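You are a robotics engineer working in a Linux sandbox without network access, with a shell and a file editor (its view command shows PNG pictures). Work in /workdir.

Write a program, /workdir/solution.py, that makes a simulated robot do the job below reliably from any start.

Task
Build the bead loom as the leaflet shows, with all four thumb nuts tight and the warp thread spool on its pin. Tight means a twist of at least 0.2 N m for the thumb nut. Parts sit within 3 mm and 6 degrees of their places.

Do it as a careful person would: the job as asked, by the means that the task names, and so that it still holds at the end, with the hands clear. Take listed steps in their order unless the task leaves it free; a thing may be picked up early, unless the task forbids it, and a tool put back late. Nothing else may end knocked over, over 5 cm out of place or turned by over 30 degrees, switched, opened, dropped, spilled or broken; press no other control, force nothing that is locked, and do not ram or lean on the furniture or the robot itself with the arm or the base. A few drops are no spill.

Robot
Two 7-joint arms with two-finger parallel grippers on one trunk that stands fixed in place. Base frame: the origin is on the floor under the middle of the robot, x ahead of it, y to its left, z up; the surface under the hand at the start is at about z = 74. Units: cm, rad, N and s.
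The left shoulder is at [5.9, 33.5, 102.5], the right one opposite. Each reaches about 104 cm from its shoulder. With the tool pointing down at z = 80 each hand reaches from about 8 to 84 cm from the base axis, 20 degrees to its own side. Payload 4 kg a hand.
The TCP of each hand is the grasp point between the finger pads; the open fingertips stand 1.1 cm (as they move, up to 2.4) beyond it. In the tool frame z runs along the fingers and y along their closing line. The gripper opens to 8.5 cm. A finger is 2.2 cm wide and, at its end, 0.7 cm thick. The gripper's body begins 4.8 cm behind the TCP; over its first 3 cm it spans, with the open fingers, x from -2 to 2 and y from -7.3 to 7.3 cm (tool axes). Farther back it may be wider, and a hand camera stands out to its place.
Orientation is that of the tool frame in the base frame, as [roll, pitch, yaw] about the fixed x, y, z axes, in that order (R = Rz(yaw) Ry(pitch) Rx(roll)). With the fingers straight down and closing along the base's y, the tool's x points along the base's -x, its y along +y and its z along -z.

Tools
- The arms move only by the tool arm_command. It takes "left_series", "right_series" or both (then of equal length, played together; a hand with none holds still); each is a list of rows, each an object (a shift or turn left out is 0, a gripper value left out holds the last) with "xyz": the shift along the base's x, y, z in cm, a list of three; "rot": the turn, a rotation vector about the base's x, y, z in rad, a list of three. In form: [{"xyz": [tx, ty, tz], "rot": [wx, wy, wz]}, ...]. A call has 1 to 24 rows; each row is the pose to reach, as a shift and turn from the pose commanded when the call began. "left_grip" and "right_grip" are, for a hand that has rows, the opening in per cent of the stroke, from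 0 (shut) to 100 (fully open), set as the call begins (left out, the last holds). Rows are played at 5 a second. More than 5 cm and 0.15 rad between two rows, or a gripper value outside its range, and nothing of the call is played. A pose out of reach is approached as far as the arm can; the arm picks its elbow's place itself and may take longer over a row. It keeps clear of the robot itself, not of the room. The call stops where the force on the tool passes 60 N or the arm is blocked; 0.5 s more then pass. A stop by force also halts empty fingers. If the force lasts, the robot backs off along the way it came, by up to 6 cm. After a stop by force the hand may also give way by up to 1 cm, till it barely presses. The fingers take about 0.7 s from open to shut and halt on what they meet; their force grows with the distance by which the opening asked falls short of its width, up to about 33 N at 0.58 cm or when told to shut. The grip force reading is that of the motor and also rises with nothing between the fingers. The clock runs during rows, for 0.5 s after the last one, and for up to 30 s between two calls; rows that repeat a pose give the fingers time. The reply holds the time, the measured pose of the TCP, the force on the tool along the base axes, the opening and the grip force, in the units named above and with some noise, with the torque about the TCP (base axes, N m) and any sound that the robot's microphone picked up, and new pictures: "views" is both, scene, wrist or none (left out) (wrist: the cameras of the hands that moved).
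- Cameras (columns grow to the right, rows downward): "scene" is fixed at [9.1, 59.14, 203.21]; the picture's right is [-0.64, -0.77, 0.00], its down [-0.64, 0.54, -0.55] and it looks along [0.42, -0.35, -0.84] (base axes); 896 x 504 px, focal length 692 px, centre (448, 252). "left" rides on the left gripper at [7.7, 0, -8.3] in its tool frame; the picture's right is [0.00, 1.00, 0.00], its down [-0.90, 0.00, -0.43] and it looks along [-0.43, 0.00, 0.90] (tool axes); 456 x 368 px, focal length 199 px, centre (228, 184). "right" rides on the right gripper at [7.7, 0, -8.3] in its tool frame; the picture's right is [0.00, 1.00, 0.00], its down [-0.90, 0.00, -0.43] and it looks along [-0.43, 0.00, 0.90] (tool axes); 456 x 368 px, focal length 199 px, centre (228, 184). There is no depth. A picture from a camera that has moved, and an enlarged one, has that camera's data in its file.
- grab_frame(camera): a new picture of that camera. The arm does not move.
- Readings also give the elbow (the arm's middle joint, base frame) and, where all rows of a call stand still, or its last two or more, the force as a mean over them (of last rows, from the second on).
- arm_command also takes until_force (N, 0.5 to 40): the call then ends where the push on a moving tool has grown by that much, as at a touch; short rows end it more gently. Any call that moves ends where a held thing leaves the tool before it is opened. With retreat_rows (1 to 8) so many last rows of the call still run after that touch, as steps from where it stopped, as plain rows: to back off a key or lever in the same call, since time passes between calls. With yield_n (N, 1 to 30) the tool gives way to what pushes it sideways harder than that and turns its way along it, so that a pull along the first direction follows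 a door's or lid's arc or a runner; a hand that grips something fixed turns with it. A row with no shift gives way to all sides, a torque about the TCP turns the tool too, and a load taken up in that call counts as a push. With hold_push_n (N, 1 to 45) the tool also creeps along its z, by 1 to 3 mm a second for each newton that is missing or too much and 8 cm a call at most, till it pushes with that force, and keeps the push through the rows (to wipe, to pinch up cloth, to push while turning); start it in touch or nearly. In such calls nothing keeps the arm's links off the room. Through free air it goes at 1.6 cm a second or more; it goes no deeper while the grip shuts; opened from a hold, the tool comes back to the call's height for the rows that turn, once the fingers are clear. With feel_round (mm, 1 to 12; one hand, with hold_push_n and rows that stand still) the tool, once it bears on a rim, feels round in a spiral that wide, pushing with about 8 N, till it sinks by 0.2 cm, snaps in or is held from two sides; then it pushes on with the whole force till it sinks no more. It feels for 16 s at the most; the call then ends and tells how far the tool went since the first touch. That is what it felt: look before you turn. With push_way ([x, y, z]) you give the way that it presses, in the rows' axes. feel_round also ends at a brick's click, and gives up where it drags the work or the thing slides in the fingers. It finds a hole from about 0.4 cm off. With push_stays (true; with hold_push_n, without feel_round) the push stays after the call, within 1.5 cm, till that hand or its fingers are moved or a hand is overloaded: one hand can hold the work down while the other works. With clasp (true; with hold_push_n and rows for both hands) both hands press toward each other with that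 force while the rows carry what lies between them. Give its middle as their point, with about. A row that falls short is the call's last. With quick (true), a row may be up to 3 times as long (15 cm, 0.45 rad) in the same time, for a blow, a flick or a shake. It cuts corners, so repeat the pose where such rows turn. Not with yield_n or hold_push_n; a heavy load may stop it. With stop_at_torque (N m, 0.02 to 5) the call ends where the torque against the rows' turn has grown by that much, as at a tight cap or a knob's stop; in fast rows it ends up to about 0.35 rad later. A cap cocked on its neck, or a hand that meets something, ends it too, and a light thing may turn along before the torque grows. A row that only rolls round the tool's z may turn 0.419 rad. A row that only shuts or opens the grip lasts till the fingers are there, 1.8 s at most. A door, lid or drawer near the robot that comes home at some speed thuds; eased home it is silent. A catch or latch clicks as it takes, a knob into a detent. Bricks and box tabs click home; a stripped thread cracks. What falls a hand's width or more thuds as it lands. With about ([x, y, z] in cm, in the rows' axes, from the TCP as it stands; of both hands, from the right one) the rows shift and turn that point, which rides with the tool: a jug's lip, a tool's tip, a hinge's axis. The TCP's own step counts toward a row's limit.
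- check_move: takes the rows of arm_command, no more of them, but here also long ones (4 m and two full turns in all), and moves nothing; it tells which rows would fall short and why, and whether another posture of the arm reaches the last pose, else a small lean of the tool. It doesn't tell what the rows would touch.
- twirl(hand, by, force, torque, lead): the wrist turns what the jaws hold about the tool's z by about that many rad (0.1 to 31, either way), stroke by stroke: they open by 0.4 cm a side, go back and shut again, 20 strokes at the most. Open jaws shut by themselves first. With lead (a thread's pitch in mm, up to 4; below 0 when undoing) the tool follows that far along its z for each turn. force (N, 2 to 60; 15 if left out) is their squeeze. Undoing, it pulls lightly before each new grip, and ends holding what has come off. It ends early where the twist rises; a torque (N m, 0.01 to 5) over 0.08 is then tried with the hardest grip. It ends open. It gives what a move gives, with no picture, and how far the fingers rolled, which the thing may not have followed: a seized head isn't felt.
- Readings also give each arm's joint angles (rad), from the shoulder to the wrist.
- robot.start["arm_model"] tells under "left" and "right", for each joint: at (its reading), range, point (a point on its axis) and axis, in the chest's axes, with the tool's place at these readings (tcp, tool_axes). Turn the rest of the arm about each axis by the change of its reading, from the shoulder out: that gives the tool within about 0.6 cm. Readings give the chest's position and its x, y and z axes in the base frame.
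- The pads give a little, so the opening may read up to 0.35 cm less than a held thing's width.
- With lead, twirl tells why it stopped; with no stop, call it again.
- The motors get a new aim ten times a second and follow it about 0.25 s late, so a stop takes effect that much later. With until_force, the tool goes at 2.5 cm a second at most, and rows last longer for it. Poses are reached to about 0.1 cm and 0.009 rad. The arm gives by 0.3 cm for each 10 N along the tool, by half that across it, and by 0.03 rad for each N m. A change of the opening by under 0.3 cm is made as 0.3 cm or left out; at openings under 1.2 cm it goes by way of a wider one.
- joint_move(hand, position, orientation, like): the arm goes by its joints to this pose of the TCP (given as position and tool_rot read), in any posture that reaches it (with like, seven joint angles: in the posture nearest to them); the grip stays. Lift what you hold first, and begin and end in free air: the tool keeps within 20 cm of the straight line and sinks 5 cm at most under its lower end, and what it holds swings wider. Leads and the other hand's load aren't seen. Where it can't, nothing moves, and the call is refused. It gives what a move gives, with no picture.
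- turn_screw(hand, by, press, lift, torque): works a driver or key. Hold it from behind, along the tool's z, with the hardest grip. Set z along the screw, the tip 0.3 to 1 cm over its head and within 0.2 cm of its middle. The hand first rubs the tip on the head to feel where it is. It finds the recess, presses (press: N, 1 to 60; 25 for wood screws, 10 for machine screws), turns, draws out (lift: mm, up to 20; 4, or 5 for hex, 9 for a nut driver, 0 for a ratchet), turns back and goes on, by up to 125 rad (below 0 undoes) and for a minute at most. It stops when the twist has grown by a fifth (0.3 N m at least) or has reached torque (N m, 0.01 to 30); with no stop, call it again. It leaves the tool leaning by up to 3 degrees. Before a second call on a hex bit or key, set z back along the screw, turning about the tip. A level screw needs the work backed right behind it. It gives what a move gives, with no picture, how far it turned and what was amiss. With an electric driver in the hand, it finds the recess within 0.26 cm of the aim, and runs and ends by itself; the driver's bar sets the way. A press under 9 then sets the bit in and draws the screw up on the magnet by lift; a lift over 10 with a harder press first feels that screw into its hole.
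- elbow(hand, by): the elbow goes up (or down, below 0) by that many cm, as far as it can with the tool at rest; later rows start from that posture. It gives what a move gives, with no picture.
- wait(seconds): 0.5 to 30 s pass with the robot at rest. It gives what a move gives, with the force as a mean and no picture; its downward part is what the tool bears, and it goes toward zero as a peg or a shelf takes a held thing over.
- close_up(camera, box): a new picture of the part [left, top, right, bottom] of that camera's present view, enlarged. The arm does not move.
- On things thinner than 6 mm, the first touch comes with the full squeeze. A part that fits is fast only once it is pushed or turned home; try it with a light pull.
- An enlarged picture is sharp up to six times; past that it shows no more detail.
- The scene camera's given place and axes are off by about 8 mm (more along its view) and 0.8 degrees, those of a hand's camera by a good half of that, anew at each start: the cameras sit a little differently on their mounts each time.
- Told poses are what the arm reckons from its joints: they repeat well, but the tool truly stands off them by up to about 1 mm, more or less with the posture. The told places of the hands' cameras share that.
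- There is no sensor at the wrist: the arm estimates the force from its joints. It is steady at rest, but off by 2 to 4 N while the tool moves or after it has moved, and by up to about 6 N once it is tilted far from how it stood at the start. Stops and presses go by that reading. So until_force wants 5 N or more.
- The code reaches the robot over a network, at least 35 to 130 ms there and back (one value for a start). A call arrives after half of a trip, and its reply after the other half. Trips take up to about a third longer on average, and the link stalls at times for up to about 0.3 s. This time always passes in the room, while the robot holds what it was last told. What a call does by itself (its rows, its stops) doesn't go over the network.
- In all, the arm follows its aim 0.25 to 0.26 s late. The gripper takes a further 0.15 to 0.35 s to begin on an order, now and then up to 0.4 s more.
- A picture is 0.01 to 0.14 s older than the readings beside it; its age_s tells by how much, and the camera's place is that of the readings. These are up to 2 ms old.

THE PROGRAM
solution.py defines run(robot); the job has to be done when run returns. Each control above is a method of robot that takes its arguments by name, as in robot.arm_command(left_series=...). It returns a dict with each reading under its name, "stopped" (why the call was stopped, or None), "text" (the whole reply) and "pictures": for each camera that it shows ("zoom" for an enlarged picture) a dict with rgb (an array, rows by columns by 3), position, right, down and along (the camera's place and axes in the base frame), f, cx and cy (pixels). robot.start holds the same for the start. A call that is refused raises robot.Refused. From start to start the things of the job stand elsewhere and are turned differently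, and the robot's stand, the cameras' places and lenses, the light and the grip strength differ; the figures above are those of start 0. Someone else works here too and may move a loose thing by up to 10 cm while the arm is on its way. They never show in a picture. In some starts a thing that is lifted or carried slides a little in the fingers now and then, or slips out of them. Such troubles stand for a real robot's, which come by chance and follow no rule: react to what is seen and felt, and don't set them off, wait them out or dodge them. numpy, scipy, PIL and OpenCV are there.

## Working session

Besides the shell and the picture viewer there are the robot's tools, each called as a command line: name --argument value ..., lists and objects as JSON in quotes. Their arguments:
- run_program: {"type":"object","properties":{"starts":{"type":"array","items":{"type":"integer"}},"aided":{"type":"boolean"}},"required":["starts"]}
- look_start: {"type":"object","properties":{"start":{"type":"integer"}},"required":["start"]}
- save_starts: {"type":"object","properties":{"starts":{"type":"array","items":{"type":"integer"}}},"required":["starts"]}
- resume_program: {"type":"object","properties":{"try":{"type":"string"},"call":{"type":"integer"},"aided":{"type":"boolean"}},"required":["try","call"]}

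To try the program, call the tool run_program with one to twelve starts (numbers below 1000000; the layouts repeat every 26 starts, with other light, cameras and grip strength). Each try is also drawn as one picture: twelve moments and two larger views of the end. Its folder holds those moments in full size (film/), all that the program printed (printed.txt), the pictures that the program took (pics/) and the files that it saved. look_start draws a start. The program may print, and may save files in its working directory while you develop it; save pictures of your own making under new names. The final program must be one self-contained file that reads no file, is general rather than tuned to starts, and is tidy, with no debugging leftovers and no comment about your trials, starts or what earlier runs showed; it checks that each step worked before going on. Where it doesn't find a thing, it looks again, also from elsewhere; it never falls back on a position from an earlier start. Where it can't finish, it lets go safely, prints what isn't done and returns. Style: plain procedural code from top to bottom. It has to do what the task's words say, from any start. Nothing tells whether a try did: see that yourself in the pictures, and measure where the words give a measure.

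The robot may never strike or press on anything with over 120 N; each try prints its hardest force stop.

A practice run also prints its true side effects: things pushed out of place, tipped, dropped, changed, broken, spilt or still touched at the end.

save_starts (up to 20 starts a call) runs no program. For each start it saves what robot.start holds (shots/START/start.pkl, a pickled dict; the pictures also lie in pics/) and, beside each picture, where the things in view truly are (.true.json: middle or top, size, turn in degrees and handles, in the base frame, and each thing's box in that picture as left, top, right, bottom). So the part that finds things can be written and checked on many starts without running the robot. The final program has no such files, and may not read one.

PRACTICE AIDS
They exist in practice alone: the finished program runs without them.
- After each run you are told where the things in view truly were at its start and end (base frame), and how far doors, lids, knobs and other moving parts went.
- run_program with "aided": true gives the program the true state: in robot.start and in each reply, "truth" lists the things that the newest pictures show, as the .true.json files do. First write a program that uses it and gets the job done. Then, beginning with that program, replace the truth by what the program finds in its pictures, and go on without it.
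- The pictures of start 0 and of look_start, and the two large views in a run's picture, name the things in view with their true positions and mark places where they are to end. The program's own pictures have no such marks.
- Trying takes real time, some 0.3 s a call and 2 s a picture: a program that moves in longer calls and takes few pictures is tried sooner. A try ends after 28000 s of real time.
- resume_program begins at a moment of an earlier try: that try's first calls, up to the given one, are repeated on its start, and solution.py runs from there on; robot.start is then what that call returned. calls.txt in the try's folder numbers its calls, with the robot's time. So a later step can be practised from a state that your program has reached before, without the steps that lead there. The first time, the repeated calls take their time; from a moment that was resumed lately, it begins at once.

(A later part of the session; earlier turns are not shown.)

```bash
cd /workdir && ls && wc -l src/* && cat src/f_job.py
```

```text
dev
pics
runs
shots
solution.py
solution_final_026.py
src
src_013
src_015
src_020
src_021
src_023
src_026
src_029
start0
  209 src/a_shapes.py
  225 src/b_vision.py
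  349 src/c_find.py
  235 src/d_move.py
  289 src/e_plan.py
  674 src/f_job.py
 1981 total
# ---------------------------------------------------------------- keeping track of the table

def missing(kind):
    held = [arm["held"] for arm in arms.values() if arm["held"]]
    return COUNTS[kind] - sum(thing["kind"] == kind for thing in all_things() + held)


def forget(part):
    """Takes note that this loose part has to be sought again."""
    world["loose"], world["lost_near"] = without(world["loose"], part), centre_of(part)


def move_loom(pose):
    """Takes the base to be at this pose, and with it all that has been fitted."""
    shift = pose @ inverse(world["base"]["pose"])
    for thing in [world["base"]] + world["fitted"]:
        thing["pose"] = shift @ thing["pose"]


def locate_loom(views, anywhere=False):
    """Measures the loom anew, as one thing. False if it doesn't show."""
    loom, others = joined([world["base"]] + world["fitted"]), world["loose"] + world["fixtures"]
    stayed, moved = dict(loom), dict(loom)
    confirm(views, stayed, others, reaches=(0.3, 0.15))
    confirm(views, moved, others)
    found = moved if moved["score"] > stayed["score"] + 0.02 else stayed
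    if anywhere and found["score"] < 0.7:
        found = max(found, find_loom(views, loom, world["fixtures"], 2) or found, key=lambda guess: guess["score"])
    print('   loom %.2f %.2f %.2f' % (stayed['score'], moved['score'], found['score']), (inverse(loom['pose']) @ found['pose'])[:2, 3], '%.4f' % turn_of(inverse(loom['pose']) @ found['pose'])[2], found.get('spread', [0, 0])[:2])  #D
    if found["score"] > LEAST_SCORE["base"]:
        move_loom(found["pose"])
    return found["score"] > LEAST_SCORE["base"]


def check_loom(hand, views):
    """Measures the loom in these views, or else from farther off. It has to be about where it was."""
    before = world["base"]["pose"]
    if not locate_loom(views):
        locate_loom(views_of(hand, centre_of(world["base"]), height=27), anywhere=True)
        raise Trouble("the base didn't show where it was")
    if norm(apply(world["base"]["pose"] - before, SHAPES["base"]["corners"])).max() > 2:
        raise Trouble("the base has been moved")


def review(views, parts):
    """Measures these loose parts anew, and forgets those that are gone."""
    for part in parts:
        others, trial = without(all_things(), part), dict(part)
        match = colour_match(views, part, others)
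        if match is None:
            continue
        if confirm(views, trial, others) > LEAST_SCORE[part["kind"]]:
            part.update(trial)
        elif match < 0.3:
            print('   gone', part['kind'], centre_of(part), match, trial['score'])  #D
            forget(part)


def survey_poses(hand):
    """Places from which the camera sees the table; all of them are higher than the leaflet."""
    s, z = SIGN[hand], world["table"]
    return [tilted((50, 38 * s, z + 31), 0, 0), tilted((64, 44 * s, z + 33), 0, 0.5),
            tilted((64, 6 * s, z + 32), -0.3 * s, 0.7), tilted((48, 6 * s, z + 31), -1.4 * s, 0.2),
            tilted((52, 26 * s, z + 31), 1.3 * s, 0.3)]


def views_of(hand, point, headings=(0, -1.6, 1.3), height=19, aside=0):
    """Views of a point from some sides, as far as the arm gets there: from above, or aslant from this far aside."""
    take_turn(hand)
    inward = (SHOULDERS[hand] - point)[:2] / norm((SHOULDERS[hand] - point)[:2])
    views = []
    for heading in SIGN[hand] * np.array(headings):
        for back in range(0 if aside else 4, 44, 2):
            near = point[:2] + back * inward + aside * np.array([np.cos(heading), np.sin(heading)])
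            tool = tilted((*near, world["table"] + height), heading, 0 if aside else 0.25)
            if strain(hand, tool, REACH - 1) < np.inf and clearance(moving_things(hand, tool), world["fixtures"]) > 2.5:
                travel(hand, tool)
                views.append(look(hand))
                break
    return views


def nearer_hand(point):
    return "left" if point[1] > centre_of(world["base"])[1] / 2 else "right"


def find_missing(views):
    """Adds the missing parts that show in these views, after a close look at how each one rests."""
    for kind in COUNTS:
        for _ in range(missing(kind)):
            part = find_part(views, kind, all_things(), LIES[kind])
            if part is None:
                break
            print('   found', kind, centre_of(part), '%.2f' % part['score'], part['lie'])  #D
            if len(LIES[kind]) > 1:
                hand = nearer_hand(centre_of(part))
                set_opening(hand, STROKE)
                part = best_lie(views_of(hand, centre_of(part), (-2.2, -0.7, 0.7, 2.2), 12, 9), part, all_things())
            if part is not None:
                print('   rests', kind, centre_of(part), '%.2f' % part['score'], part['lie'], '%.2f' % yaw_of(part['pose']))  #D
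                world["loose"].append(part)


def find_strays(views, point):
    """Adds the missing parts that lie on or against other things, after a look at this point from all round."""
    hand = nearer_hand(point)
    set_opening(hand, STROKE)
    headings = np.array([-2.4, -1.4, 0, 1.4, 2.4]) + np.random.uniform(-0.2, 0.2)
    views = views[-3:] + views_of(hand, point, headings, 20, 12)
    for kind in COUNTS:
        for _ in range(missing(kind)):
            part = find_stray(views, kind, all_things(), point)
            if part is None:
                break
            print('   stray', kind, centre_of(part), '%.2f' % part['score'], '%.2f' % part['lie'], '%.2f' % yaw_of(part['pose']))  #D
            world["loose"].append(part)


def survey():
    """Views of the whole table."""
    views = []
    for hand in HANDS:
        take_turn(hand)
        set_opening(hand, STROKE)
        for tool in survey_poses(hand):
            travel(hand, shifted(tool, np.r_[np.random.uniform(-3, 3, 2), 0]))
            views.append(look(hand))
    return views


def search():
    """Looks for missing parts: where one has just been lost, then all over the table and round the loom."""
    places = [None] if world["lost_near"] is None else [world["lost_near"], None]
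    world["loose"] = [part for part in world["loose"] if not is_stray(part)]
    world["lost_near"] = None
    for point in places:
        if point is None:
            views = survey()
        else:
            set_opening(nearer_hand(point), STROKE)
            views = views_of(nearer_hand(point), point, height=24)
        locate_loom(views, anywhere=True)
        review(views, world["loose"])
        find_missing(views)
        if any(map(missing, COUNTS)):
            find_strays(views, centre_of(world["base"]) if point is None else point)
        if not any(map(missing, COUNTS)):
            return


def get_ready(robot):
    """Brings both arms into their working posture, surveys the table and calibrates the cameras."""
    world.update(robot=robot, table=74.0, mount={hand: NOMINAL_MOUNT for hand in HANDS},
                 top=np.ones(GRID.shape[:2], bool), base=None, fitted=[], loose=[], fixtures=[], failures=[],
                 doubts=[], lost_near=None)
    note(robot.start)
    pictures = {hand: [robot.start["pictures"][hand]] for hand in HANDS}
    for arm in arms.values():
        arm.update(aim=arm["tool"], doubt=1.0, held=None, parked=False)
    for hand in HANDS:
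        take_posture(hand, survey_poses(hand)[0])
    for shift in ((0, 0, 0), (-3, 3, 5)):
        for hand in HANDS:
            for tool in survey_poses(hand):
                go(hand, shifted(tool, shift))
                pictures[hand].append(play(hand, [arms[hand]["aim"]], views="wrist")["pictures"][hand])
            go(hand, survey_poses(hand)[0])
        world["gains"] = {hand: colour_cast(pictures[hand]) for hand in HANDS}
        views = [make_view(hand, picture, STROKE) for hand in HANDS for picture in pictures[hand]]
        base = find_loom(views, make_thing("base", np.eye(4)), [], 1)
        if base is not None:
            calibrate(views, [base], (2.0, 1.2, 0.6, 0.3))
            base = world["base"] = find_loom(views, base, [], 1)  # now that the views agree, the pin shows better
            print('   base', base and (base['score'], base['support'], centre_of(base), yaw_of(base['pose'])))  #D
        if base is not None and base["score"] > LEAST_SCORE["base"]:
            break
        world["mount"] = {hand: NOMINAL_MOUNT for hand in HANDS}
    else:
        raise Trouble("the base isn't to be seen")
    calibrate(views, [base], (0.6, 0.3))
    world["top"] = table_top(views, base)
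    leaflet = find_leaflet(views, [base])
    world["fixtures"] = [leaflet] if leaflet else []
    for kind, count in COUNTS.items():
        for _ in range(count):
            part = find_part(views, kind, all_things(), (0,))
            world["loose"] += [part] if part else []
    print('   found', [(t['kind'], round(float(t['score']), 2)) for t in world['loose']], leaflet and leaflet['pose'][:2, 3])  #D
    for hand in HANDS:
        close = views_of(hand, centre_of(base) + (0, 8 * SIGN[hand], 0), (1.4, 0, -1.4, -2.6), 15)
        review(close, world["loose"])
        own = [view for view in views if view["hand"] == hand]
        calibrate(own + close, [base] + world["loose"], (0.6, 0.3, 0.15, 0.15))
        print('mount', hand, (inverse(NOMINAL_MOUNT) @ world['mount'][hand])[:3, 3], turn_of(inverse(NOMINAL_MOUNT) @ world['mount'][hand]))  #D


# ---------------------------------------------------------------- taking and putting down

def look_at_part(hand, part, grasp):
    """Measures the part from where the hand is about to take it. It has to be about where it was."""
    tool, above = part["pose"] @ grasp["tool"], overhead(part["kind"], part["pose"], grasp)
    behind = tool @ make_pose((0, 0, (above[2, 3] - tool[2, 3]) / tool[2, 2]))
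    is_free = strain(hand, behind) < np.inf and clearance([hand_at(behind, STROKE)], world["fixtures"]) > 2
    travel(hand, behind if is_free else above)
    set_opening(hand, STROKE)
    views, before = [look(hand)], dict(part)
    if confirm(views, dict(part), without(all_things(), part)) < 0.6:
        print('   second look', confirm(views, dict(part), without(all_things(), part)))  #D
        views += views_of(hand, centre_of(part), (-1.2, 1.2))
    part["score"] = 0
    review(views, [near for near in world["loose"] if gap(near, part, 6) < 6])
    print('   seen', part['kind'], '%.2f' % part['score'], centre_of(part), centre_of(part) - centre_of(before))  #D
    if part["score"] == 0:
        forget(part)
    if part["score"] == 0 or norm(centre_of(part) - centre_of(before)) > 1.5:
        raise Trouble(f"the {part['kind']} isn't where it was")


def close_on(hand, kind, pose, grasp, opening):
    """Comes down on the thing and grips it. False if the hand meets something on the way or doesn't get hold of it."""
    arm, tool = arms[hand], pose @ grasp["tool"]
    travel(hand, overhead(kind, pose, grasp))
    set_opening(hand, opening)
    if press(hand, tool, 9, 0.5) and norm(arm["tool"][:3, 3] - tool[:3, 3]) > 0.3:
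        print('   met something', (arm['tool'] - tool)[:3, 3], arm['force'])  #D
        return False
    set_opening(hand, 0)
    print('   grip', hand, kind, arm['width'], (inverse(tool) @ arm['tool'])[:3, 3], turn_of(inverse(tool) @ arm['tool']), arm['joints'])  #D
    if grasp["least"] < arm["width"] < grasp["width"] + (0.3 if grasp["square"] else 1.5):
        return True
    set_opening(hand, opening)
    return False


def take(plan):
    hand, part, grasp = plan["hand"], plan["part"], plan["grasp"]
    arm, kind = arms[hand], part["kind"]
    part["pose"] = plan["take"]["pose"]
    take_turn(hand)
    if not is_stray(part):
        look_at_part(hand, part, grasp)
    opening = free_opening(part["pose"], grasp, without(all_things(), part), TAKE_MARGINS)
    if opening is None:
        raise Trouble(f"there is no room to take the {kind}")
    if not close_on(hand, kind, part["pose"], grasp, opening):
        forget(part)
        raise Trouble(f"the fingers didn't get hold of the {kind}")
    # Shutting the jaws has centred the part between them; the rest of the arm's miss stays.
    miss = inverse(arm["tool"]) @ part["pose"] @ grasp["tool"]
    arm.update(held=part, grasp=grasp, source={"pose": part["pose"], "opening": opening, "lie": part["lie"]},
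               in_hand=make_pose(miss[:3, 3] * (1, 0, 1), turn_of(miss) * (0, 1, 0)) @ inverse(grasp["tool"]))
    world["loose"] = without(world["loose"], part)
    rise(hand)


def look_holding(hand):
    """A view with a part in the hand. Notes if the part has clearly sunk or swung in the fingers."""
    arm, view = arms[hand], look(hand)
    if arm["grasp"]["square"]:
        part, bare = view["carried"][0], dict(view, carried=[])
        kept, slid = dict(part), dict(part)
        confirm([bare], kept, all_things(), (0.04, 0, 0.04, 0, 0.003, 0), (0.15,))
        confirm([bare], slid, all_things(), (0.04, 0, 0.6, 0, 0.15, 0), (0.8, 0.4, 0.2, 0.15))
        slide = inverse(part["pose"]) @ slid["pose"]
        print('   held %.2f %.2f' % (kept['score'], slid['score']), slide[[0, 2], 3], '%.3f' % turn_of(slide)[1], slid['spread'][[0, 2, 4]], 'w', arm['width'])  #D
        needed = max(kept["score"] + 0.15, 0.5 if slide[2, 3] < 0 else 0.8)  # a part seldom slides up
        if slid["score"] > needed and norm(slide[:3, 3]) + 3 * norm(turn_of(slide)) > 0.35:
            print('   SLID')  #D
            view["carried"], arm["in_hand"] = [slid], inverse(view["tool"]) @ slid["pose"]
    return view


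def let_go(hand, opening, back=0.0):
    """Opens the fingers, draws them back along their length by so much, and lifts the hand."""
    arms[hand]["held"] = None
    set_opening(hand, max(opening, arms[hand]["width"] + 0.5))
    if back:
        go(hand, arms[hand]["aim"] @ make_pose((0, 0, -back)), 0.5)
    rise(hand)


def put_down(hand, put):
    """Sets the held part on the table. If that is to change how it rests, it has to be sought there."""
    arm = arms[hand]
    part = dict(arm["held"], pose=put["pose"])
    travel(hand, overhead(part["kind"], put["pose"], arm["grasp"]))
    look_holding(hand)
    tool = put["pose"] @ inverse(arm["in_hand"])
    if strain(hand, tool, REACH + 0.6) == np.inf or lowest([hand_at(tool, put["opening"])]) < 0:
        tool = put["pose"] @ arm["grasp"]["tool"]
    go(hand, shifted(tool, 3 * UP), 2.0)
    press(hand, shifted(tool, -0.15 * UP), 6)
    print('   put', (arm['tool'] - tool)[:3, 3], arm['width'], arm['joints'])  #D
    settles = put["lie"] != part["lie"] or is_stray(part)
    let_go(hand, put["opening"], 2.0 * settles)
    world["loose"].append(part)
    if settles:
        forget(part)
        travel(hand, survey_poses(hand)[0])
        take_posture(hand, survey_poses(hand)[0])
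< truncated lines 324-395 >
...ept, in_way = plan_drag()
    print('drag', shift, [part['kind'] for part in in_way])  #D
    if in_way:
        plan = plan_relay(in_way[:1], keep_out=swept)
        if plan is None:
            raise Trouble(f"a {in_way[0]['kind']} lies in the base's way")
        return relay(plan)
    seat = min((loom_seat(-STUD, y, 0) for y in (-STUD, STUD)), key=lambda seat: (world["base"]["pose"] @ seat)[0, 3])
    hand, grasp, seat = plan_touch("stud", seat, grasps_of("stud")[:4], 1.0)
    check_loom(hand, views_of(hand, (world["base"]["pose"] @ seat)[:3, 3], (0,)))
    if not close_on(hand, "stud", world["base"]["pose"] @ seat, grasp, 2.6):
        raise Trouble("the fingers didn't get hold of the base's stud")
    start = arms[hand]["tool"]
    press(hand, shifted(arms[hand]["aim"], shift), 20, 0.5)
    move_loom(shifted(world["base"]["pose"], (arms[hand]["tool"] - start)[:3, 3] * (1, 1, 0)))
    let_go(hand, 2.6)
    locate_loom(views_of(hand, centre_of(world["base"]), (0, -1.4)), anywhere=True)


# ---------------------------------------------------------------- building the loom

# The leaflet's steps: the part, its seats in the loom's frame, and how high it is when it begins to go in.
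STEPS = [
    ("side", [loom_seat(0, y, BASE_TOP) for y in (-STUD, STUD)], STUD_TOP),
    ("roller", [loom_seat(x, 0, BASE_TOP + 3.52, np.pi / 2) for x in (-ROLLER_X, ROLLER_X)], BASE_TOP + 5.3),
    ("bridge", [loom_seat(x, 0, BASE_TOP + 2.75, np.pi / 2) for x in (-BRIDGE_X, BRIDGE_X)], BASE_TOP + 4),
    ("rail", [loom_seat(0, y, BASE_TOP + 4) for y in (-STUD, STUD)], STUD_TOP),
    ("nut", [loom_seat(x, y, BASE_TOP + 5.2) for x, y in STUDS], STUD_TOP),
    ("spool", [loom_seat(PIN_X, 0, BASE_TOP)], PIN_TOP),
]

# For nudging a part that lies across the sides: the fingertips' height in its frame, and their run-up.
NUDGES = {"roller": (0.7, 0.45), "bridge": (2.3, 1.2)}
NUDGE_Y = 4.25  # where the shut fingers just touch a part that lies amid the loom

TIGHT_AIM = 0.3  # N m, well over the 0.2 that is asked for
TWIST_PER_SQUEEZE = 0.0075  # N m for each N of the grip, when the pads begin to slip on a nut
TWIST_PER_STROKE = 0.02  # N m that a slow stroke with slipping pads adds


def true_seat(kind, seat, views):
    """Where the part belongs. Rollers and bridges lie in the sides, which have some play on their studs."""
    pose = world["base"]["pose"] @ seat
    if kind in ("roller", "bridge"):
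        sides = [dict(thing) for thing in world["fitted"] if thing["kind"] == "side"]
        others = [thing for thing in all_things() if thing["kind"] != "side"]
        fit(views, sides, (0.05, 0.05, 0.01, 0.005, 0.001, 0.01), others, (0.3, 0.15))
        notches = [apply(side["pose"], [(seat[0, 3], 0, 0), (-seat[0, 3], 0, 0)]) for side in sides]
        notches = [pair[norm(pair - pose[:3, 3]).argmin()] for pair in notches]
        along, across, _ = apply(inverse(pose), np.mean(notches, 0))
        pose = pose @ make_pose((along if kind == "roller" else 0, across, 0))  # a bridge has to fit between the rails
    return pose


def wiggle(hand, tool, size):
    """Pushes the held part down lightly while it goes round in a spiral and turns a little to and fro."""
    start = shifted(tool, (arms[hand]["aim"][2, 3] - tool[2, 3]) * UP)
    angles = np.arange(1, 24) * 0.82
    poses = [make_pose(start[:3, 3] + size * angle / angles[-1] * np.array([np.cos(angle), np.sin(angle), 0]),
                       0.06 * size * np.sin(0.6 * angle) * UP) @ shifted(start, -start[:3, 3]) for angle in angles]
    play(hand, poses + [start], hold_push_n=5, push_way=[0, 0, -1])


def lower_in(hand, tool, slack):
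    """Lowers the held part, feeling for the way where it catches. True if it ends within slack of its seat."""
    arm = arms[hand]
    for size in (0, 0.2, 0.35, 0.35):
        if size:
            wiggle(hand, tool, size)
        press(hand, shifted(tool, -0.3 * UP), 6)
        print('   pushed', size, 'left %.2f' % (arm['tool'][2, 3] - tool[2, 3]), (arm['tool'] - tool)[:2, 3], arm['force'])  #D
        if arm["tool"][2, 3] - tool[2, 3] < slack:
            return True
    return False


def roll(hand, angle, pace, **options):
    """Turns the tool about its own axis, clockwise as seen from behind it."""
    steps = np.linspace(0, angle, int(abs(angle) / pace) + 2)[1:]
    follow(hand, [arms[hand]["aim"] @ make_pose(turn=step * UP) for step in steps], **options)


def start_thread(hand, tool, feel):
    """Sets the nut on its stud and turns it under a light push. True if it then holds against a light pull."""
    arm = arms[hand]
    press(hand, tool, 6, 0.15)
    print('   touched %.2f' % (arm['tool'][2, 3] - tool[2, 3]), (arm['tool'] - tool)[:2, 3])  #D
    if feel:
        wiggle(hand, tool, 0.3)
    for share in (0.5, 1):
        roll(hand, share * (arm["roll"] + 2.6), 0.15, hold_push_n=5)
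        print('   rolled %.2f' % (arm['tool'][2, 3] - tool[2, 3]), (arm['tool'] - tool)[:2, 3], '%.2f' % arm['roll'], arm['force'])  #D
    readings = []
    for lift in (0.25, 0.3, -0.3):
        play(hand, [shifted(arm["aim"], lift * UP)] * 3)
        readings.append(arm["tool"][2, 3] + 0.03 * arm["force"][2])
    print('   pull test %.2f' % (readings[1] - readings[0]))  #D
    return readings[1] - readings[0] < 0.08


def insert(hand, seat, entry):
    """Carries the held part to its seat, measuring both on the way, and lowers it. False if it doesn't go in."""
    arm = arms[hand]
    kind, depth = arm["held"]["kind"], entry - seat[2, 3]
    top = overhead(kind, world["base"]["pose"] @ seat, arm["grasp"])
    views = []
    for forward in (8, 5, 2, 0):
        tool = shifted(top, forward * top[:3, 0] * (1, 1, 0) + 4 * UP)
        if strain(hand, tool) < np.inf and clearance(moving_things(hand, tool), world["fixtures"]) > 2.5:
            travel(hand, tool)
            views.append(look_holding(hand))
            break
    travel(hand, top)
    views.append(look_holding(hand))
    check_loom(hand, views)
    for attempt in range(2):
        tool = true_seat(kind, seat, views) @ inverse(arm["in_hand"])
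        must_go(hand, shifted(tool, (depth + 1.5) * UP), 2.0)
        views = views[:2 * (attempt == 0)] + [look_holding(hand)]
        check_loom(hand, views)
        tool = true_seat(kind, seat, views) @ inverse(arm["in_hand"])
        if kind == "nut" and (norm(arm["in_hand"][:2, 3]) > 0.2 or arm["in_hand"][2, 2] > -0.998):
            raise Trouble("the nut has slid in the fingers")
        must_go(hand, shifted(tool, (depth + 2) * UP), 2.0)
        must_go(hand, shifted(tool, (depth + 0.7) * UP), 0.5)
        print('   miss', (arm['tool'] - tool)[:2, 3], turn_of(inverse(tool) @ arm['tool']))  #D
        if start_thread(hand, tool, attempt > 0) if kind == "nut" else lower_in(hand, tool, max(0.35, depth / 5)):
            return True
        go(hand, shifted(arm["aim"], (tool[2, 3] + depth + 1.5 - arm["aim"][2, 3]) * UP), 0.5)
    return False


def make_room(side):
    """Nudges the rollers and bridges with the shut fingers, till their thick middles clear the rail on this side."""
    grasps = [make_grasp(0, (0, 0, 0), tilt) for tilt in (0, 0.15, 0.3, 0.45)]
    for part in [part for part in world["fitted"] if part["kind"] in NUDGES]:
        (height, run_up), (x, _, z) = NUDGES[part["kind"]], part["seat"][:3, 3]
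        hand, grasp, place = plan_touch("rail", loom_seat(x, side * NUDGE_Y, z + height), grasps, 0.2)
        take_turn(hand)
        set_opening(hand, 0)
        travel(hand, overhead("rail", world["base"]["pose"] @ place, grasp))
        locate_loom([look(hand)])
        start, end = (world["base"]["pose"] @ shifted(place, (0, side * y, 0)) @ grasp["tool"] for y in (run_up, 0))
        must_go(hand, shifted(start, 3 * UP), 2.0)
        if not press(hand, start, 6):
            press(hand, end, 6, 0.15)
        print('   nudged', hand, part['kind'], (arms[hand]['tool'] - end)[:3, 3], arms[hand]['force'])  #D
        rise(hand)


def tighten(hand, height):
    """Runs the nut down its stud till the twist rises, then turns it on with the hardest grip while the pads slip.

    height is that of the tool with the nut home. True if the twist was felt both before and after the hard strokes.
    """
    arm, was_home = arms[hand], False
    arm["held"] = None
    for _ in range(8):
        stopped = call("twirl", hand=hand, by=20, lead=1.0, torque=0.13)["stopped"] or ""
        is_home = "rose to the torque" in stopped or "turns too hard" in stopped
        print('   twirl', arm['tool'][:3, 3], '%.2f' % height, stopped, NUTS())  #D
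        lose_aim(hand)
        start = tool_pose((*arm["tool"][:2, 3], height + 0.15), bearing(hand, arm["tool"]) + 1.5)
        go(hand, start, 1.0)
        if is_home and was_home:
            return True
        twist, was_home = 0, is_home
        while is_home and twist < TIGHT_AIM:
            set_opening(hand, 0)
            twist = max(twist, TWIST_PER_SQUEEZE * arm["squeeze"]) + TWIST_PER_STROKE
            roll(hand, 3, 0.032)
            print('   hard stroke', arm['squeeze'], '%.2f' % twist, NUTS())  #D
            set_opening(hand, 3.6)
            go(hand, start)
    return False


def measure_seated(hand, kind, seat):
    """The part as it shows in or near its seat, or None; and whether it is within the task's limits."""
    set_opening(hand, STROKE)
    views, part, score = [look(hand)], None, 0
    for more in (False, True):
        if more:
            views += views_of(hand, (world["base"]["pose"] @ seat)[:3, 3], (-1.2, 1.2))
        if score < 0.6:
            part = make_thing(kind, world["base"]["pose"] @ seat)
        world["fitted"].append(part)
        locate_loom(views)
        world["fitted"].pop()
        score = confirm(views, part, all_things(), (0.3, 0.3, 0.3 * (kind in ROUND), 0, 0, 0.03), (0.6, 0.3, 0.15))
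        error = inverse(world["base"]["pose"] @ seat) @ part["pose"]
        print('   seated %.2f' % score, error[:3, 3], turn_of(error))  #D
        if score > 0.45 and norm(error[:2, 3]) < 0.3 and abs(error[2, 3]) < 0.45 and norm(turn_of(error)) < 0.08:
            return part, True
    return (part if score > 0.45 else None), False


def seat_part(plan, seat, entry):
    """Takes a part, sets it in its seat and checks that it is there."""
    hand, kind = plan["hand"], plan["part"]["kind"]
    put = inverse(world["base"]["pose"]) @ plan["put"]["pose"]
    if kind == "nut":  # wind the wrist back, so that the first turn can be a long one
        wound = bearing(hand, plan["put"]["pose"] @ plan["grasp"]["tool"]) + 2
        put = put @ make_pose(turn=(wound - yaw_of(plan["put"]["pose"])) * UP)
    print('fit', kind, hand, 'cost %.2f' % plan['grasp']['cost'], centre_of(plan['part']), '->', plan['put']['pose'][:2, 3], plan['take']['opening'], plan['put']['opening'])  #D
    world["plan"] = plan
    take(plan)
    if not insert(hand, put, entry):
        if kind == "rail":
            clear_hands()
            make_room(np.sign(seat[1, 3]))
        raise Trouble(f"the {kind} doesn't go in")
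    is_tight = kind == "nut" and tighten(hand, (world["base"]["pose"] @ put @ plan["grasp"]["tool"])[2, 3])
    let_go(hand, plan["put"]["opening"])
    part, is_seated = measure_seated(hand, kind, put)
    if is_seated or is_tight:
        world["fitted"].append(dict(make_thing(kind, world["base"]["pose"] @ put), seat=seat))
        world["doubts"] += ["a nut may not be tight"] * (kind == "nut" and not is_tight)
    elif part is not None:
        world["loose"].append(part)
        raise Trouble(f"the {kind} doesn't sit right")
    else:
        world["lost_near"] = (world["base"]["pose"] @ put)[:3, 3]
        raise Trouble(f"the {kind} isn't in its seat")


def next_move(kind, seat, entry):
    """One move toward filling this seat: a search, pulling the base nearer, moving a loose part, or seating one."""
    strays = [part for part in world["loose"] if is_stray(part)]
    parts = strays or [part for part in world["loose"] if part["kind"] == kind]
    if world["lost_near"] is not None or not parts:
        return search()
    if not strays and not world["fitted"] and not studs_in_reach(world["base"]["pose"], 0.3):
        return drag_base()
    plan = None if strays else plan_direct(parts, world["base"]["pose"] @ seat)
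    if plan is not None:
        return seat_part(plan, seat, entry)
    neighbours = [part for part in without(world["loose"], parts[0]) if gap(part, parts[0]) < 2.2]
    plan = plan_relay(parts, None if strays else world["base"]["pose"] @ seat) or plan_relay(neighbours)
    if plan is not None:
        return relay(plan)
    plan = plan_slide(parts[0])
    if plan is not None:
        return slide(plan)
    forget(parts[0])
    raise Trouble(f"no hand can get at the {parts[0]['kind']}")


def is_filled(seat):
    return any(thing["seat"] is seat for thing in world["fitted"])


def build():
    for kind, seats, entry in STEPS:
        for seat in sorted(seats, key=lambda seat: -(world["base"]["pose"] @ seat)[0, 3]):
            for _ in range(18):
                world["plan"] = None
                try:
                    next_move(kind, seat, entry)
                except Trouble as trouble:
                    print(f"Trying again: {trouble}.")
                    if world["plan"]:
                        world["failures"].append((world["plan"]["hand"], id(world["plan"]["grasp"])))
                    clear_hands()
                if is_filled(seat):
                    break
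            else:
                raise Trouble(f"a {kind} couldn't be fitted")


def inspect_loom():
    """Takes a last look at the whole loom, and notes the parts that don't show in their seats."""
    hand = nearer_hand(centre_of(world["base"]))
    set_opening(hand, STROKE)
    views = views_of(hand, centre_of(world["base"]), height=24)
    locate_loom(views, anywhere=True)
    for part in world["fitted"]:
        match = colour_match(views, part, all_things()) or 0
        if match < 0.3:  # from above, it may be hidden or lost in a glare
            match = colour_match(views_of(hand, centre_of(part), (-2, 0, 2), 18, 12), part, all_things())
        print('   inspected', part['kind'], match)  #D
        if match is not None and match < 0.3:
            world["doubts"].append(f"a {part['kind']} doesn't show in its seat")


def run(robot):
    try:
        get_ready(robot)
        build()
        inspect_loom()
    except Trouble as trouble:
        world["doubts"].append(str(trouble))
        clear_hands()
    for hand in HANDS:
        try:
            park(hand)
            if not arms[hand]["held"]:
                set_opening(hand, STROKE)
        except Trouble as trouble:
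            print(f"The hand stays where it is: {trouble}.")
    undone = world["doubts"] + [f"a {kind} isn't fitted" for kind, seats, _ in STEPS for seat in seats
                                if not is_filled(seat)]
    print(f"The loom isn't finished: {'; '.join(undone)}." if undone else "The loom is built.")
```

```bash
cd /workdir && cat src/d_move.py && cat dev/ed.py dev/build.py dev/hook.py
```

```text
# ---------------------------------------------------------------- moving the arms

SIGN = {"left": 1, "right": -1}
SHOULDERS = {hand: np.array([6, 33 * SIGN[hand], 102.5]) for hand in HANDS}
UPPER_ARM = 42
FOREARM = 31.4
WRIST = 31  # from the wrist to the TCP
REACH = 72.4  # from the shoulder to the wrist
STROKE = 8.52
CARRY = 10.4  # over the table, clear of all that stands on it but the leaflet

arms = {hand: {} for hand in HANDS}  # for each: the measured and the commanded pose, the opening, what it holds


class Trouble(Exception):
    """A step didn't work out."""


def note(reply):
    for hand, arm in arms.items():
        if hand + "_position" in reply:
            turn = Rotation.from_euler("xyz", reply[hand + "_tool_rot"]).as_rotvec()
            arm.update(tool=make_pose(reply[hand + "_position"], turn), width=reply[hand + "_width"],
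                       force=np.array(reply[hand + "_ft_force"]), squeeze=reply[hand + "_gripper_force"],
                       roll=-SIGN[hand] * reply[hand + "_joint angles"][6])
            arm["joints"] = reply[hand + "_joint angles"]  #D
    return reply


def call(control, **arguments):
    """Uses one of the robot's controls and notes the readings."""
    try:
        return note(getattr(world["robot"], control)(**arguments))
    except world["robot"].Refused as refusal:
        raise Trouble(f"{control} was refused ({refusal})") from refusal


def tool_pose(position, heading, lean=(0, 0, 0)):
    """The tool pointing down with its camera toward heading, then leant by a level rotation vector."""
    return make_pose(position, lean) @ make_pose(turn=heading * UP) @ make_pose(turn=(np.pi, 0, 0))


def tilted(position, heading, tilt):
    """The tool with its fingers swung toward the camera's side by tilt."""
    return tool_pose(position, heading, tilt * np.array([np.sin(heading), -np.cos(heading), 0]))


def heading_and_lean(tool, near):
    axis = np.array([tool[1, 2], -tool[0, 2], 0])
    lean = axis * np.arctan2(norm(axis), -tool[2, 2]) / (norm(axis) + 1e-12)
    return near + wrap(yaw_of(make_pose(turn=-lean) @ tool) - near), lean


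def wrist_of(hand, tool):
    return tool[:3, 3] - WRIST * tool[:3, 2] - SHOULDERS[hand]


def bearing(hand, tool):
    wrist = wrist_of(hand, tool)
    return np.arctan2(wrist[1], wrist[0])


def wrist_bend(hand, tool):
    """How far the tool is bent down from the line of the forearm, with the elbow up."""
    wrist = wrist_of(hand, tool)
    dip = np.arccos(min((norm(wrist) ** 2 + FOREARM ** 2 - UPPER_ARM ** 2) / (2 * norm(wrist) * FOREARM), 1))
    return np.arctan2(-tool[2, 2], tool[:2, 2] @ wrist[:2] / norm(wrist[:2])) - dip + np.arcsin(wrist[2] / norm(wrist))


def strain(hand, tool, reach=REACH):
    """How awkward this pose is for the arm: 0 if easy, inf if out of its reach."""
    wrist = wrist_of(hand, tool)
    if norm(wrist) > reach or norm(wrist[:2]) < 20 or SIGN[hand] * wrist[1] < -58:
        return np.inf
    roll, bend = abs(heading_and_lean(tool, bearing(hand, tool))[0] - bearing(hand, tool)), wrist_bend(hand, tool)
    if roll > 2.7 or bend > 1.9:
        return np.inf
    return (0.4 * max(norm(wrist) - 68, 0) + 0.15 * max(40 - norm(wrist[:2]), 0) + 2 * max(roll - 1.9, 0) + 0.1 * roll
            + 0.05 * max(-SIGN[hand] * wrist[1] - 35, 0) + 5 * max(0.2 - bend, 0))


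def between(hand, start, goal, pace=4.0):
    """The poses of a straight move. The wrist rolls the way that keeps it off its stops."""
    roll = arms[hand]["roll"] if start is arms[hand]["aim"] else 0
    first, first_lean = heading_and_lean(start, bearing(hand, start) + roll)
    hardly_turns = norm(turn_of(goal @ inverse(start))) < 0.1 and norm(goal[:2, 3] - start[:2, 3]) < 3
    last, last_lean = heading_and_lean(goal, first if hardly_turns else bearing(hand, goal))
    shift = goal[:3, 3] - start[:3, 3]
    count = int(max(norm(shift) / pace, (abs(last - first) + norm(last_lean - first_lean)) / 0.14)) + 1
    return [tool_pose(start[:3, 3] + t * shift, first + t * (last - first), first_lean + t * (last_lean - first_lean))
            for t in np.arange(1, count + 1) / count]


def lose_aim(hand):
    """After a move that the robot has steered itself, the measured pose stands in for the commanded one."""
    arms[hand].update(aim=arms[hand]["tool"], doubt=1.0)


def play(hand, poses, **options):
    """Plays the poses as one call. Keeps track of the commanded pose, and of what the hand holds."""
    arm = arms[hand]
    start = arm["aim"]
    rows = [{"xyz": (pose[:3, 3] - start[:3, 3]).tolist(), "rot": turn_of(pose @ inverse(start)).tolist()}
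            for pose in poses]
    reply = call("arm_command", **{hand + "_series": rows}, **options)
    arm["aim"] = poses[-1]
    way, got = poses[-1][:3, 3] - start[:3, 3], arm["tool"][:3, 3] - start[:3, 3]
    if reply["stopped"] and "until_force" in options:
        arm["aim"] = shifted(start, way * (got @ way) / (way @ way + 1e-9))
    elif reply["stopped"] or "hold_push_n" in options:
        lose_aim(hand)
    if arm["held"] and "left the tool" in (reply["stopped"] or ""):
        call("wait", seconds=1.0)
    if arm["held"] and arm["width"] < arm["grasp"]["least"] - 0.3:
        kind, arm["held"] = arm["held"]["kind"], None
        world["lost_near"] = arm["tool"][:3, 3] - got * min(1, 14 / (norm(got) + 1e-9))  # the stop comes late
        raise Trouble(f"the {kind} has slipped out of the fingers")
    return reply


def follow(hand, poses, **options):
    """Plays any number of poses. False if the tool was stopped on the way."""
    for first in range(0, len(poses), 24):
        reply = play(hand, poses[first:first + 24], **options)
        if reply["stopped"]:
            if 'changed by as much' not in reply['stopped']: print('   stopped', hand, poses[-1][:3, 3], reply['stopped'])  #D
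            return False
    return True


def press(hand, goal, force, pace=0.3):
    """Moves the tool straight toward the goal till it touches something. True if it did."""
    return not follow(hand, between(hand, arms[hand]["aim"], goal, pace), until_force=force)


def go(hand, goal, pace=4.0):
    """Moves the tool straight to the goal through free air. False if it was stopped or fell short."""
    arm = arms[hand]
    for _ in range(2):
        if not follow(hand, between(hand, arm["aim"], goal, pace)):
            return False
        miss = inverse(goal) @ arm["tool"]
        if norm(miss[:3, 3]) < 0.45 and norm(turn_of(miss)) < 0.04:
            # The mean of many readings tells best where the commanded pose is.
            arm["aim"] = goal @ make_pose(arm["doubt"] * miss[:3, 3], arm["doubt"] * turn_of(miss))
            arm["doubt"] = max(arm["doubt"] / (1 + arm["doubt"]), 0.2)
            return True
        print('   short', hand, goal[:3, 3], miss[:3, 3], turn_of(miss), arm['joints'])  #D
        lose_aim(hand)
    return False


def must_go(hand, goal, pace=4.0):
    if not go(hand, goal, pace):
        raise Trouble(f"the {hand} arm didn't get to where it was sent")


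def set_opening(hand, width):
    play(hand, [arms[hand]["aim"]], **{hand + "_grip": float(np.clip(100 * width / STROKE, 0, 100))})


def look(hand):
    """A view from the hand's camera, once the arm has come to rest."""
    reply = play(hand, [arms[hand]["aim"]], views="wrist")
    view = make_view(hand, reply["pictures"][hand], arms[hand]["width"])
    return dict(view, carried=moving_things(hand, view["tool"])[1:])


def all_things():
    """What stands on the table, as far as known."""
    return [world["base"]] + world["fitted"] + world["loose"] + world["fixtures"]


def moving_things(hand, tool):
    """The hand, and what it holds, with the tool at this pose."""
    arm = arms[hand]
    held = [make_thing(arm["held"]["kind"], tool @ arm["in_hand"])] if arm["held"] else []
    return [hand_at(tool, arm["width"])] + held


def clearance(things, obstacles, limit=3.0):
    return min([gap(thing, obstacle, limit) for thing in things for obstacle in obstacles], default=limit)


def rise(hand):
    """Lifts the hand straight up to where it can travel."""
    aim = arms[hand]["aim"]
    short = CARRY - lowest(moving_things(hand, aim))
    if short > 0.3:
        go(hand, shifted(aim, short * UP), 2.0)


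def travel(hand, goal):
    """Takes the hand to the goal above the parts, round the leaflet if need be."""
    rise(hand)
    start = arms[hand]["aim"]
    ends = [moving_things(hand, end) for end in (start, goal)]
    room = min([2.5] + [clearance(end, world["fixtures"]) - 0.3 for end in ends])
    height = min([CARRY] + [lowest(end) for end in ends]) - 1.5
    reach = max(REACH, norm(wrist_of(hand, start))) + 0.8
    routes = [[start, goal]] + [[start, shifted(start, shift), shifted(goal, shift), goal]
                                for up in (0, 5, 12, 20) for back in (0, 4, 8, 14, 22) for shift in [(-back, 0, up)]]
    for route in routes:
        poses = [pose for first, last in zip(route, route[1:]) for pose in between(hand, first, last, 3.0)]
        if all(norm(wrist_of(hand, pose)) < reach and lowest(moving_things(hand, pose)) > height
               and clearance(moving_things(hand, pose), world["fixtures"]) >= room for pose in poses):
            if len(route) > 2: print('   detour', route[1][:3, 3] - start[:3, 3])  #D
            for pose in route[1:]:
                must_go(hand, pose)
            return
    raise Trouble("there is no free way for the hand")


def take_posture(hand, tool):
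    """Takes the hand to this upright pose by the joints, with the elbow up and the wrist amid its range."""
    try:
        call("joint_move", hand=hand, position=tool[:3, 3].tolist(), orientation=[np.pi, 0, 0],
             like=[-0.2, 0.4, -0.2, 1.4, 0.1, 1.35, 0])
        arms[hand].update(aim=tool, doubt=0.5)
    except Trouble:
        must_go(hand, tool)


def park(hand):
    if not arms[hand]["parked"]:
        travel(hand, tilted((50, 44 * SIGN[hand], world["table"] + 28), 1.6 * SIGN[hand], -0.2))
        arms[hand]["parked"] = True


def take_turn(hand):
    """Gets the other hand out of this one's way."""
    park("left" if hand == "right" else "right")
    arms[hand]["parked"] = False


def sub(f,a,b,n=1):
    s=open(f).read(); assert s.count(a)>=1,(f,a); open(f,'w').write(s.replace(a,b,n))
def cut(f,start,end,new):
    s=open(f).read(); i=s.index(start); j=s.index(end,i) if end else len(s); open(f,'w').write(s[:i]+new+s[j:])
import glob
A,B,C,D,E,F=[(glob.glob('/workdir/src/%s_*.py'%k)+[None])[0] for k in 'abcdef']
import glob,sys,re
src=''.join(open(f).read() for f in sorted(glob.glob('/workdir/src/[a-z]_*.py')))
if 'final' in sys.argv:
    src=''.join(l for l in src.splitlines(True) if not l.rstrip().endswith('#D'))
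else:
    src+=open('/workdir/dev/hook.py').read()
    for f in sys.argv[1:]: src+=open(f).read()
open('/workdir/solution.py','w').write(src); compile(src,'s','exec'); print(len(src.splitlines()),'lines')


import pickle as _pk, builtins as _bi, time as _tm, traceback as _tb
np.set_printoptions(precision=3, suppress=True, linewidth=200)
_LOG = []; _S = {'t': 0, 'n': 0}
_F = open('log.txt', 'w')
def print(*a):
    _bi.print('[%d %.0f]' % (_S['n'], _S['t']), *a, flush=True, file=_F)
    if str(a[0]).startswith('The loom'): _bi.print(*a)
class _Spy:
    def __init__(s, r): s.r = r; s.start = r.start; s.Refused = r.Refused
    def __getattr__(s, k):
        f = getattr(s.r, k)
        def g(*a, **kw):
            _S['n'] += 1
            r = f(*a, **kw); _S['t'] = r.get('time', _S['t']); _S['last'] = r
            snd = [l for l in r.get('text', '').split('\n') if 'sound' in l.lower() or 'heard' in l.lower()]
            if snd: print('   SOUND', snd)
            return r
        return g
def NUTS():
    return [(t['centre'], t['yaw']) for t in _S['last'].get('truth') or [] if t['name'] == 'thumb nut' and t['centre'][2] > 80 and any(norm(np.array(t['centre'][:2]) - a['tool'][:2, 3]) < 2 for a in arms.values())]
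_look = look
def look(hand):
    v = _look(hand); a = arms[hand]; r = _S['last']
    _LOG.append(dict(n=_S['n'], hand=hand, pic=r['pictures'][hand], width=a['width'], truth=r.get('truth'), mount=world['mount'][hand],
                     held=(a['held']['kind'], a['in_hand']) if a['held'] else None,
                     things=[(t['kind'], t['pose'], t['lie']) for t in all_things()], nfit=len(world['fitted'])))
    return v
_cc = colour_cast
def colour_cast(pictures):
    _S.setdefault('survey', []).append(pictures)
    return _cc(pictures)
_run = run
def run(robot):
    t0 = _tm.process_time()
    try: _run(_Spy(robot))
    except Exception: _bi.print(_tb.format_exc())
    print('cpu %.0f' % (_tm.process_time() - t0))
    _pk.dump((_LOG, world.get('gains')), open('looks.pkl', 'wb')); _pk.dump(_S.get('survey'), open('survey.pkl', 'wb'))
```

```bash
cd /workdir && sed -n 320,400p src/f_job.py
```

```text
        part["pose"] = shifted(part["pose"], plan["shift"])
    rise(hand)
    forget(part)


def clear_hands():
    """After a step has gone wrong: sets what a hand holds on the table, and lifts the hands clear."""
    for hand, arm in arms.items():
        for afresh in (True, False):
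            try:
                rise(hand)
                if arm["held"]:
                    part, pose = arm["held"], arm["tool"] @ arm["in_hand"]
                    put = afresh and free_spot(hand, part["kind"], pose, arm["grasp"], part["lie"], all_things())
                    put_down(hand, put or arm["source"])
            except Trouble as trouble:
                print(f"While clearing the hand: {trouble}.")


# ---------------------------------------------------------------- bringing the base within reach

def loom_seat(x, y, z, yaw=0.0):
    return make_pose((x, y, z), yaw * UP)


def studs_in_reach(base, margin):
    """Whether a hand can stand upright over each stud, as it must to turn the nut."""
    def reach(hand, stud):
        return norm(np.r_[stud[:2], world["table"] + CARRY + 2.9 + WRIST] - SHOULDERS[hand])

    return all(min(reach(hand, stud) for hand in HANDS) < REACH - margin
               for stud in apply(base, [(x, y, 0) for x, y in STUDS]))


def plan_drag():
    """The shortest pull that brings the studs within reach, with the parts that lie in its way."""
    loom, options = joined([world["base"]] + world["fitted"]), []
    for angle in np.arange(-0.6, 0.61, 0.2):
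        shifts = [length * np.array([-np.cos(angle), np.sin(angle), 0]) for length in np.arange(1, 20, 0.5)]
        shift = next((shift for shift in shifts if studs_in_reach(shifted(loom["pose"], shift), 1.2)), None)
        if shift is not None:
            swept = [dict(loom, pose=shifted(loom["pose"], share * shift)) for share in (0.5, 1.15)]
            in_way = [part for part in world["loose"] if clearance([part], swept) < 1.5]
            off_table = not world["top"][cell_of(apply(swept[1]["pose"], SHAPES["base"]["corners"]))].all()
            options.append((norm(shift) + 4 * abs(angle) + 8 * len(in_way) + 30 * off_table, shift, swept, in_way))
    if not options:
        raise Trouble("the base is out of reach")
    return min(options, key=lambda option: option[0])[1:]


def drag_base():
    """Clears the way and pulls the base nearer by the stud that is next to its middle."""
    shift, swept, in_way = plan_drag()
    print('drag', shift, [part['kind'] for part in in_way])  #D
    if in_way:
        plan = plan_relay(in_way[:1], keep_out=swept)
        if plan is None:
            raise Trouble(f"a {in_way[0]['kind']} lies in the base's way")
        return relay(plan)
    seat = min((loom_seat(-STUD, y, 0) for y in (-STUD, STUD)), key=lambda seat: (world["base"]["pose"] @ seat)[0, 3])
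    hand, grasp, seat = plan_touch("stud", seat, grasps_of("stud")[:4], 1.0)
    check_loom(hand, views_of(hand, (world["base"]["pose"] @ seat)[:3, 3], (0,)))
    if not close_on(hand, "stud", world["base"]["pose"] @ seat, grasp, 2.6):
        raise Trouble("the fingers didn't get hold of the base's stud")
    start = arms[hand]["tool"]
    press(hand, shifted(arms[hand]["aim"], shift), 20, 0.5)
    move_loom(shifted(world["base"]["pose"], (arms[hand]["tool"] - start)[:3, 3] * (1, 1, 0)))
    let_go(hand, 2.6)
    locate_loom(views_of(hand, centre_of(world["base"]), (0, -1.4)), anywhere=True)


# ---------------------------------------------------------------- building the loom

# The leaflet's steps: the part, its seats in the loom's frame, and how high it is when it begins to go in.
STEPS = [
    ("side", [loom_seat(0, y, BASE_TOP) for y in (-STUD, STUD)], STUD_TOP),
    ("roller", [loom_seat(x, 0, BASE_TOP + 3.52, np.pi / 2) for x in (-ROLLER_X, ROLLER_X)], BASE_TOP + 5.3),
    ("bridge", [loom_seat(x, 0, BASE_TOP + 2.75, np.pi / 2) for x in (-BRIDGE_X, BRIDGE_X)], BASE_TOP + 4),
    ("rail", [loom_seat(0, y, BASE_TOP + 4) for y in (-STUD, STUD)], STUD_TOP),
    ("nut", [loom_seat(x, y, BASE_TOP + 5.2) for x, y in STUDS], STUD_TOP),
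    ("spool", [loom_seat(PIN_X, 0, BASE_TOP)], PIN_TOP),
```

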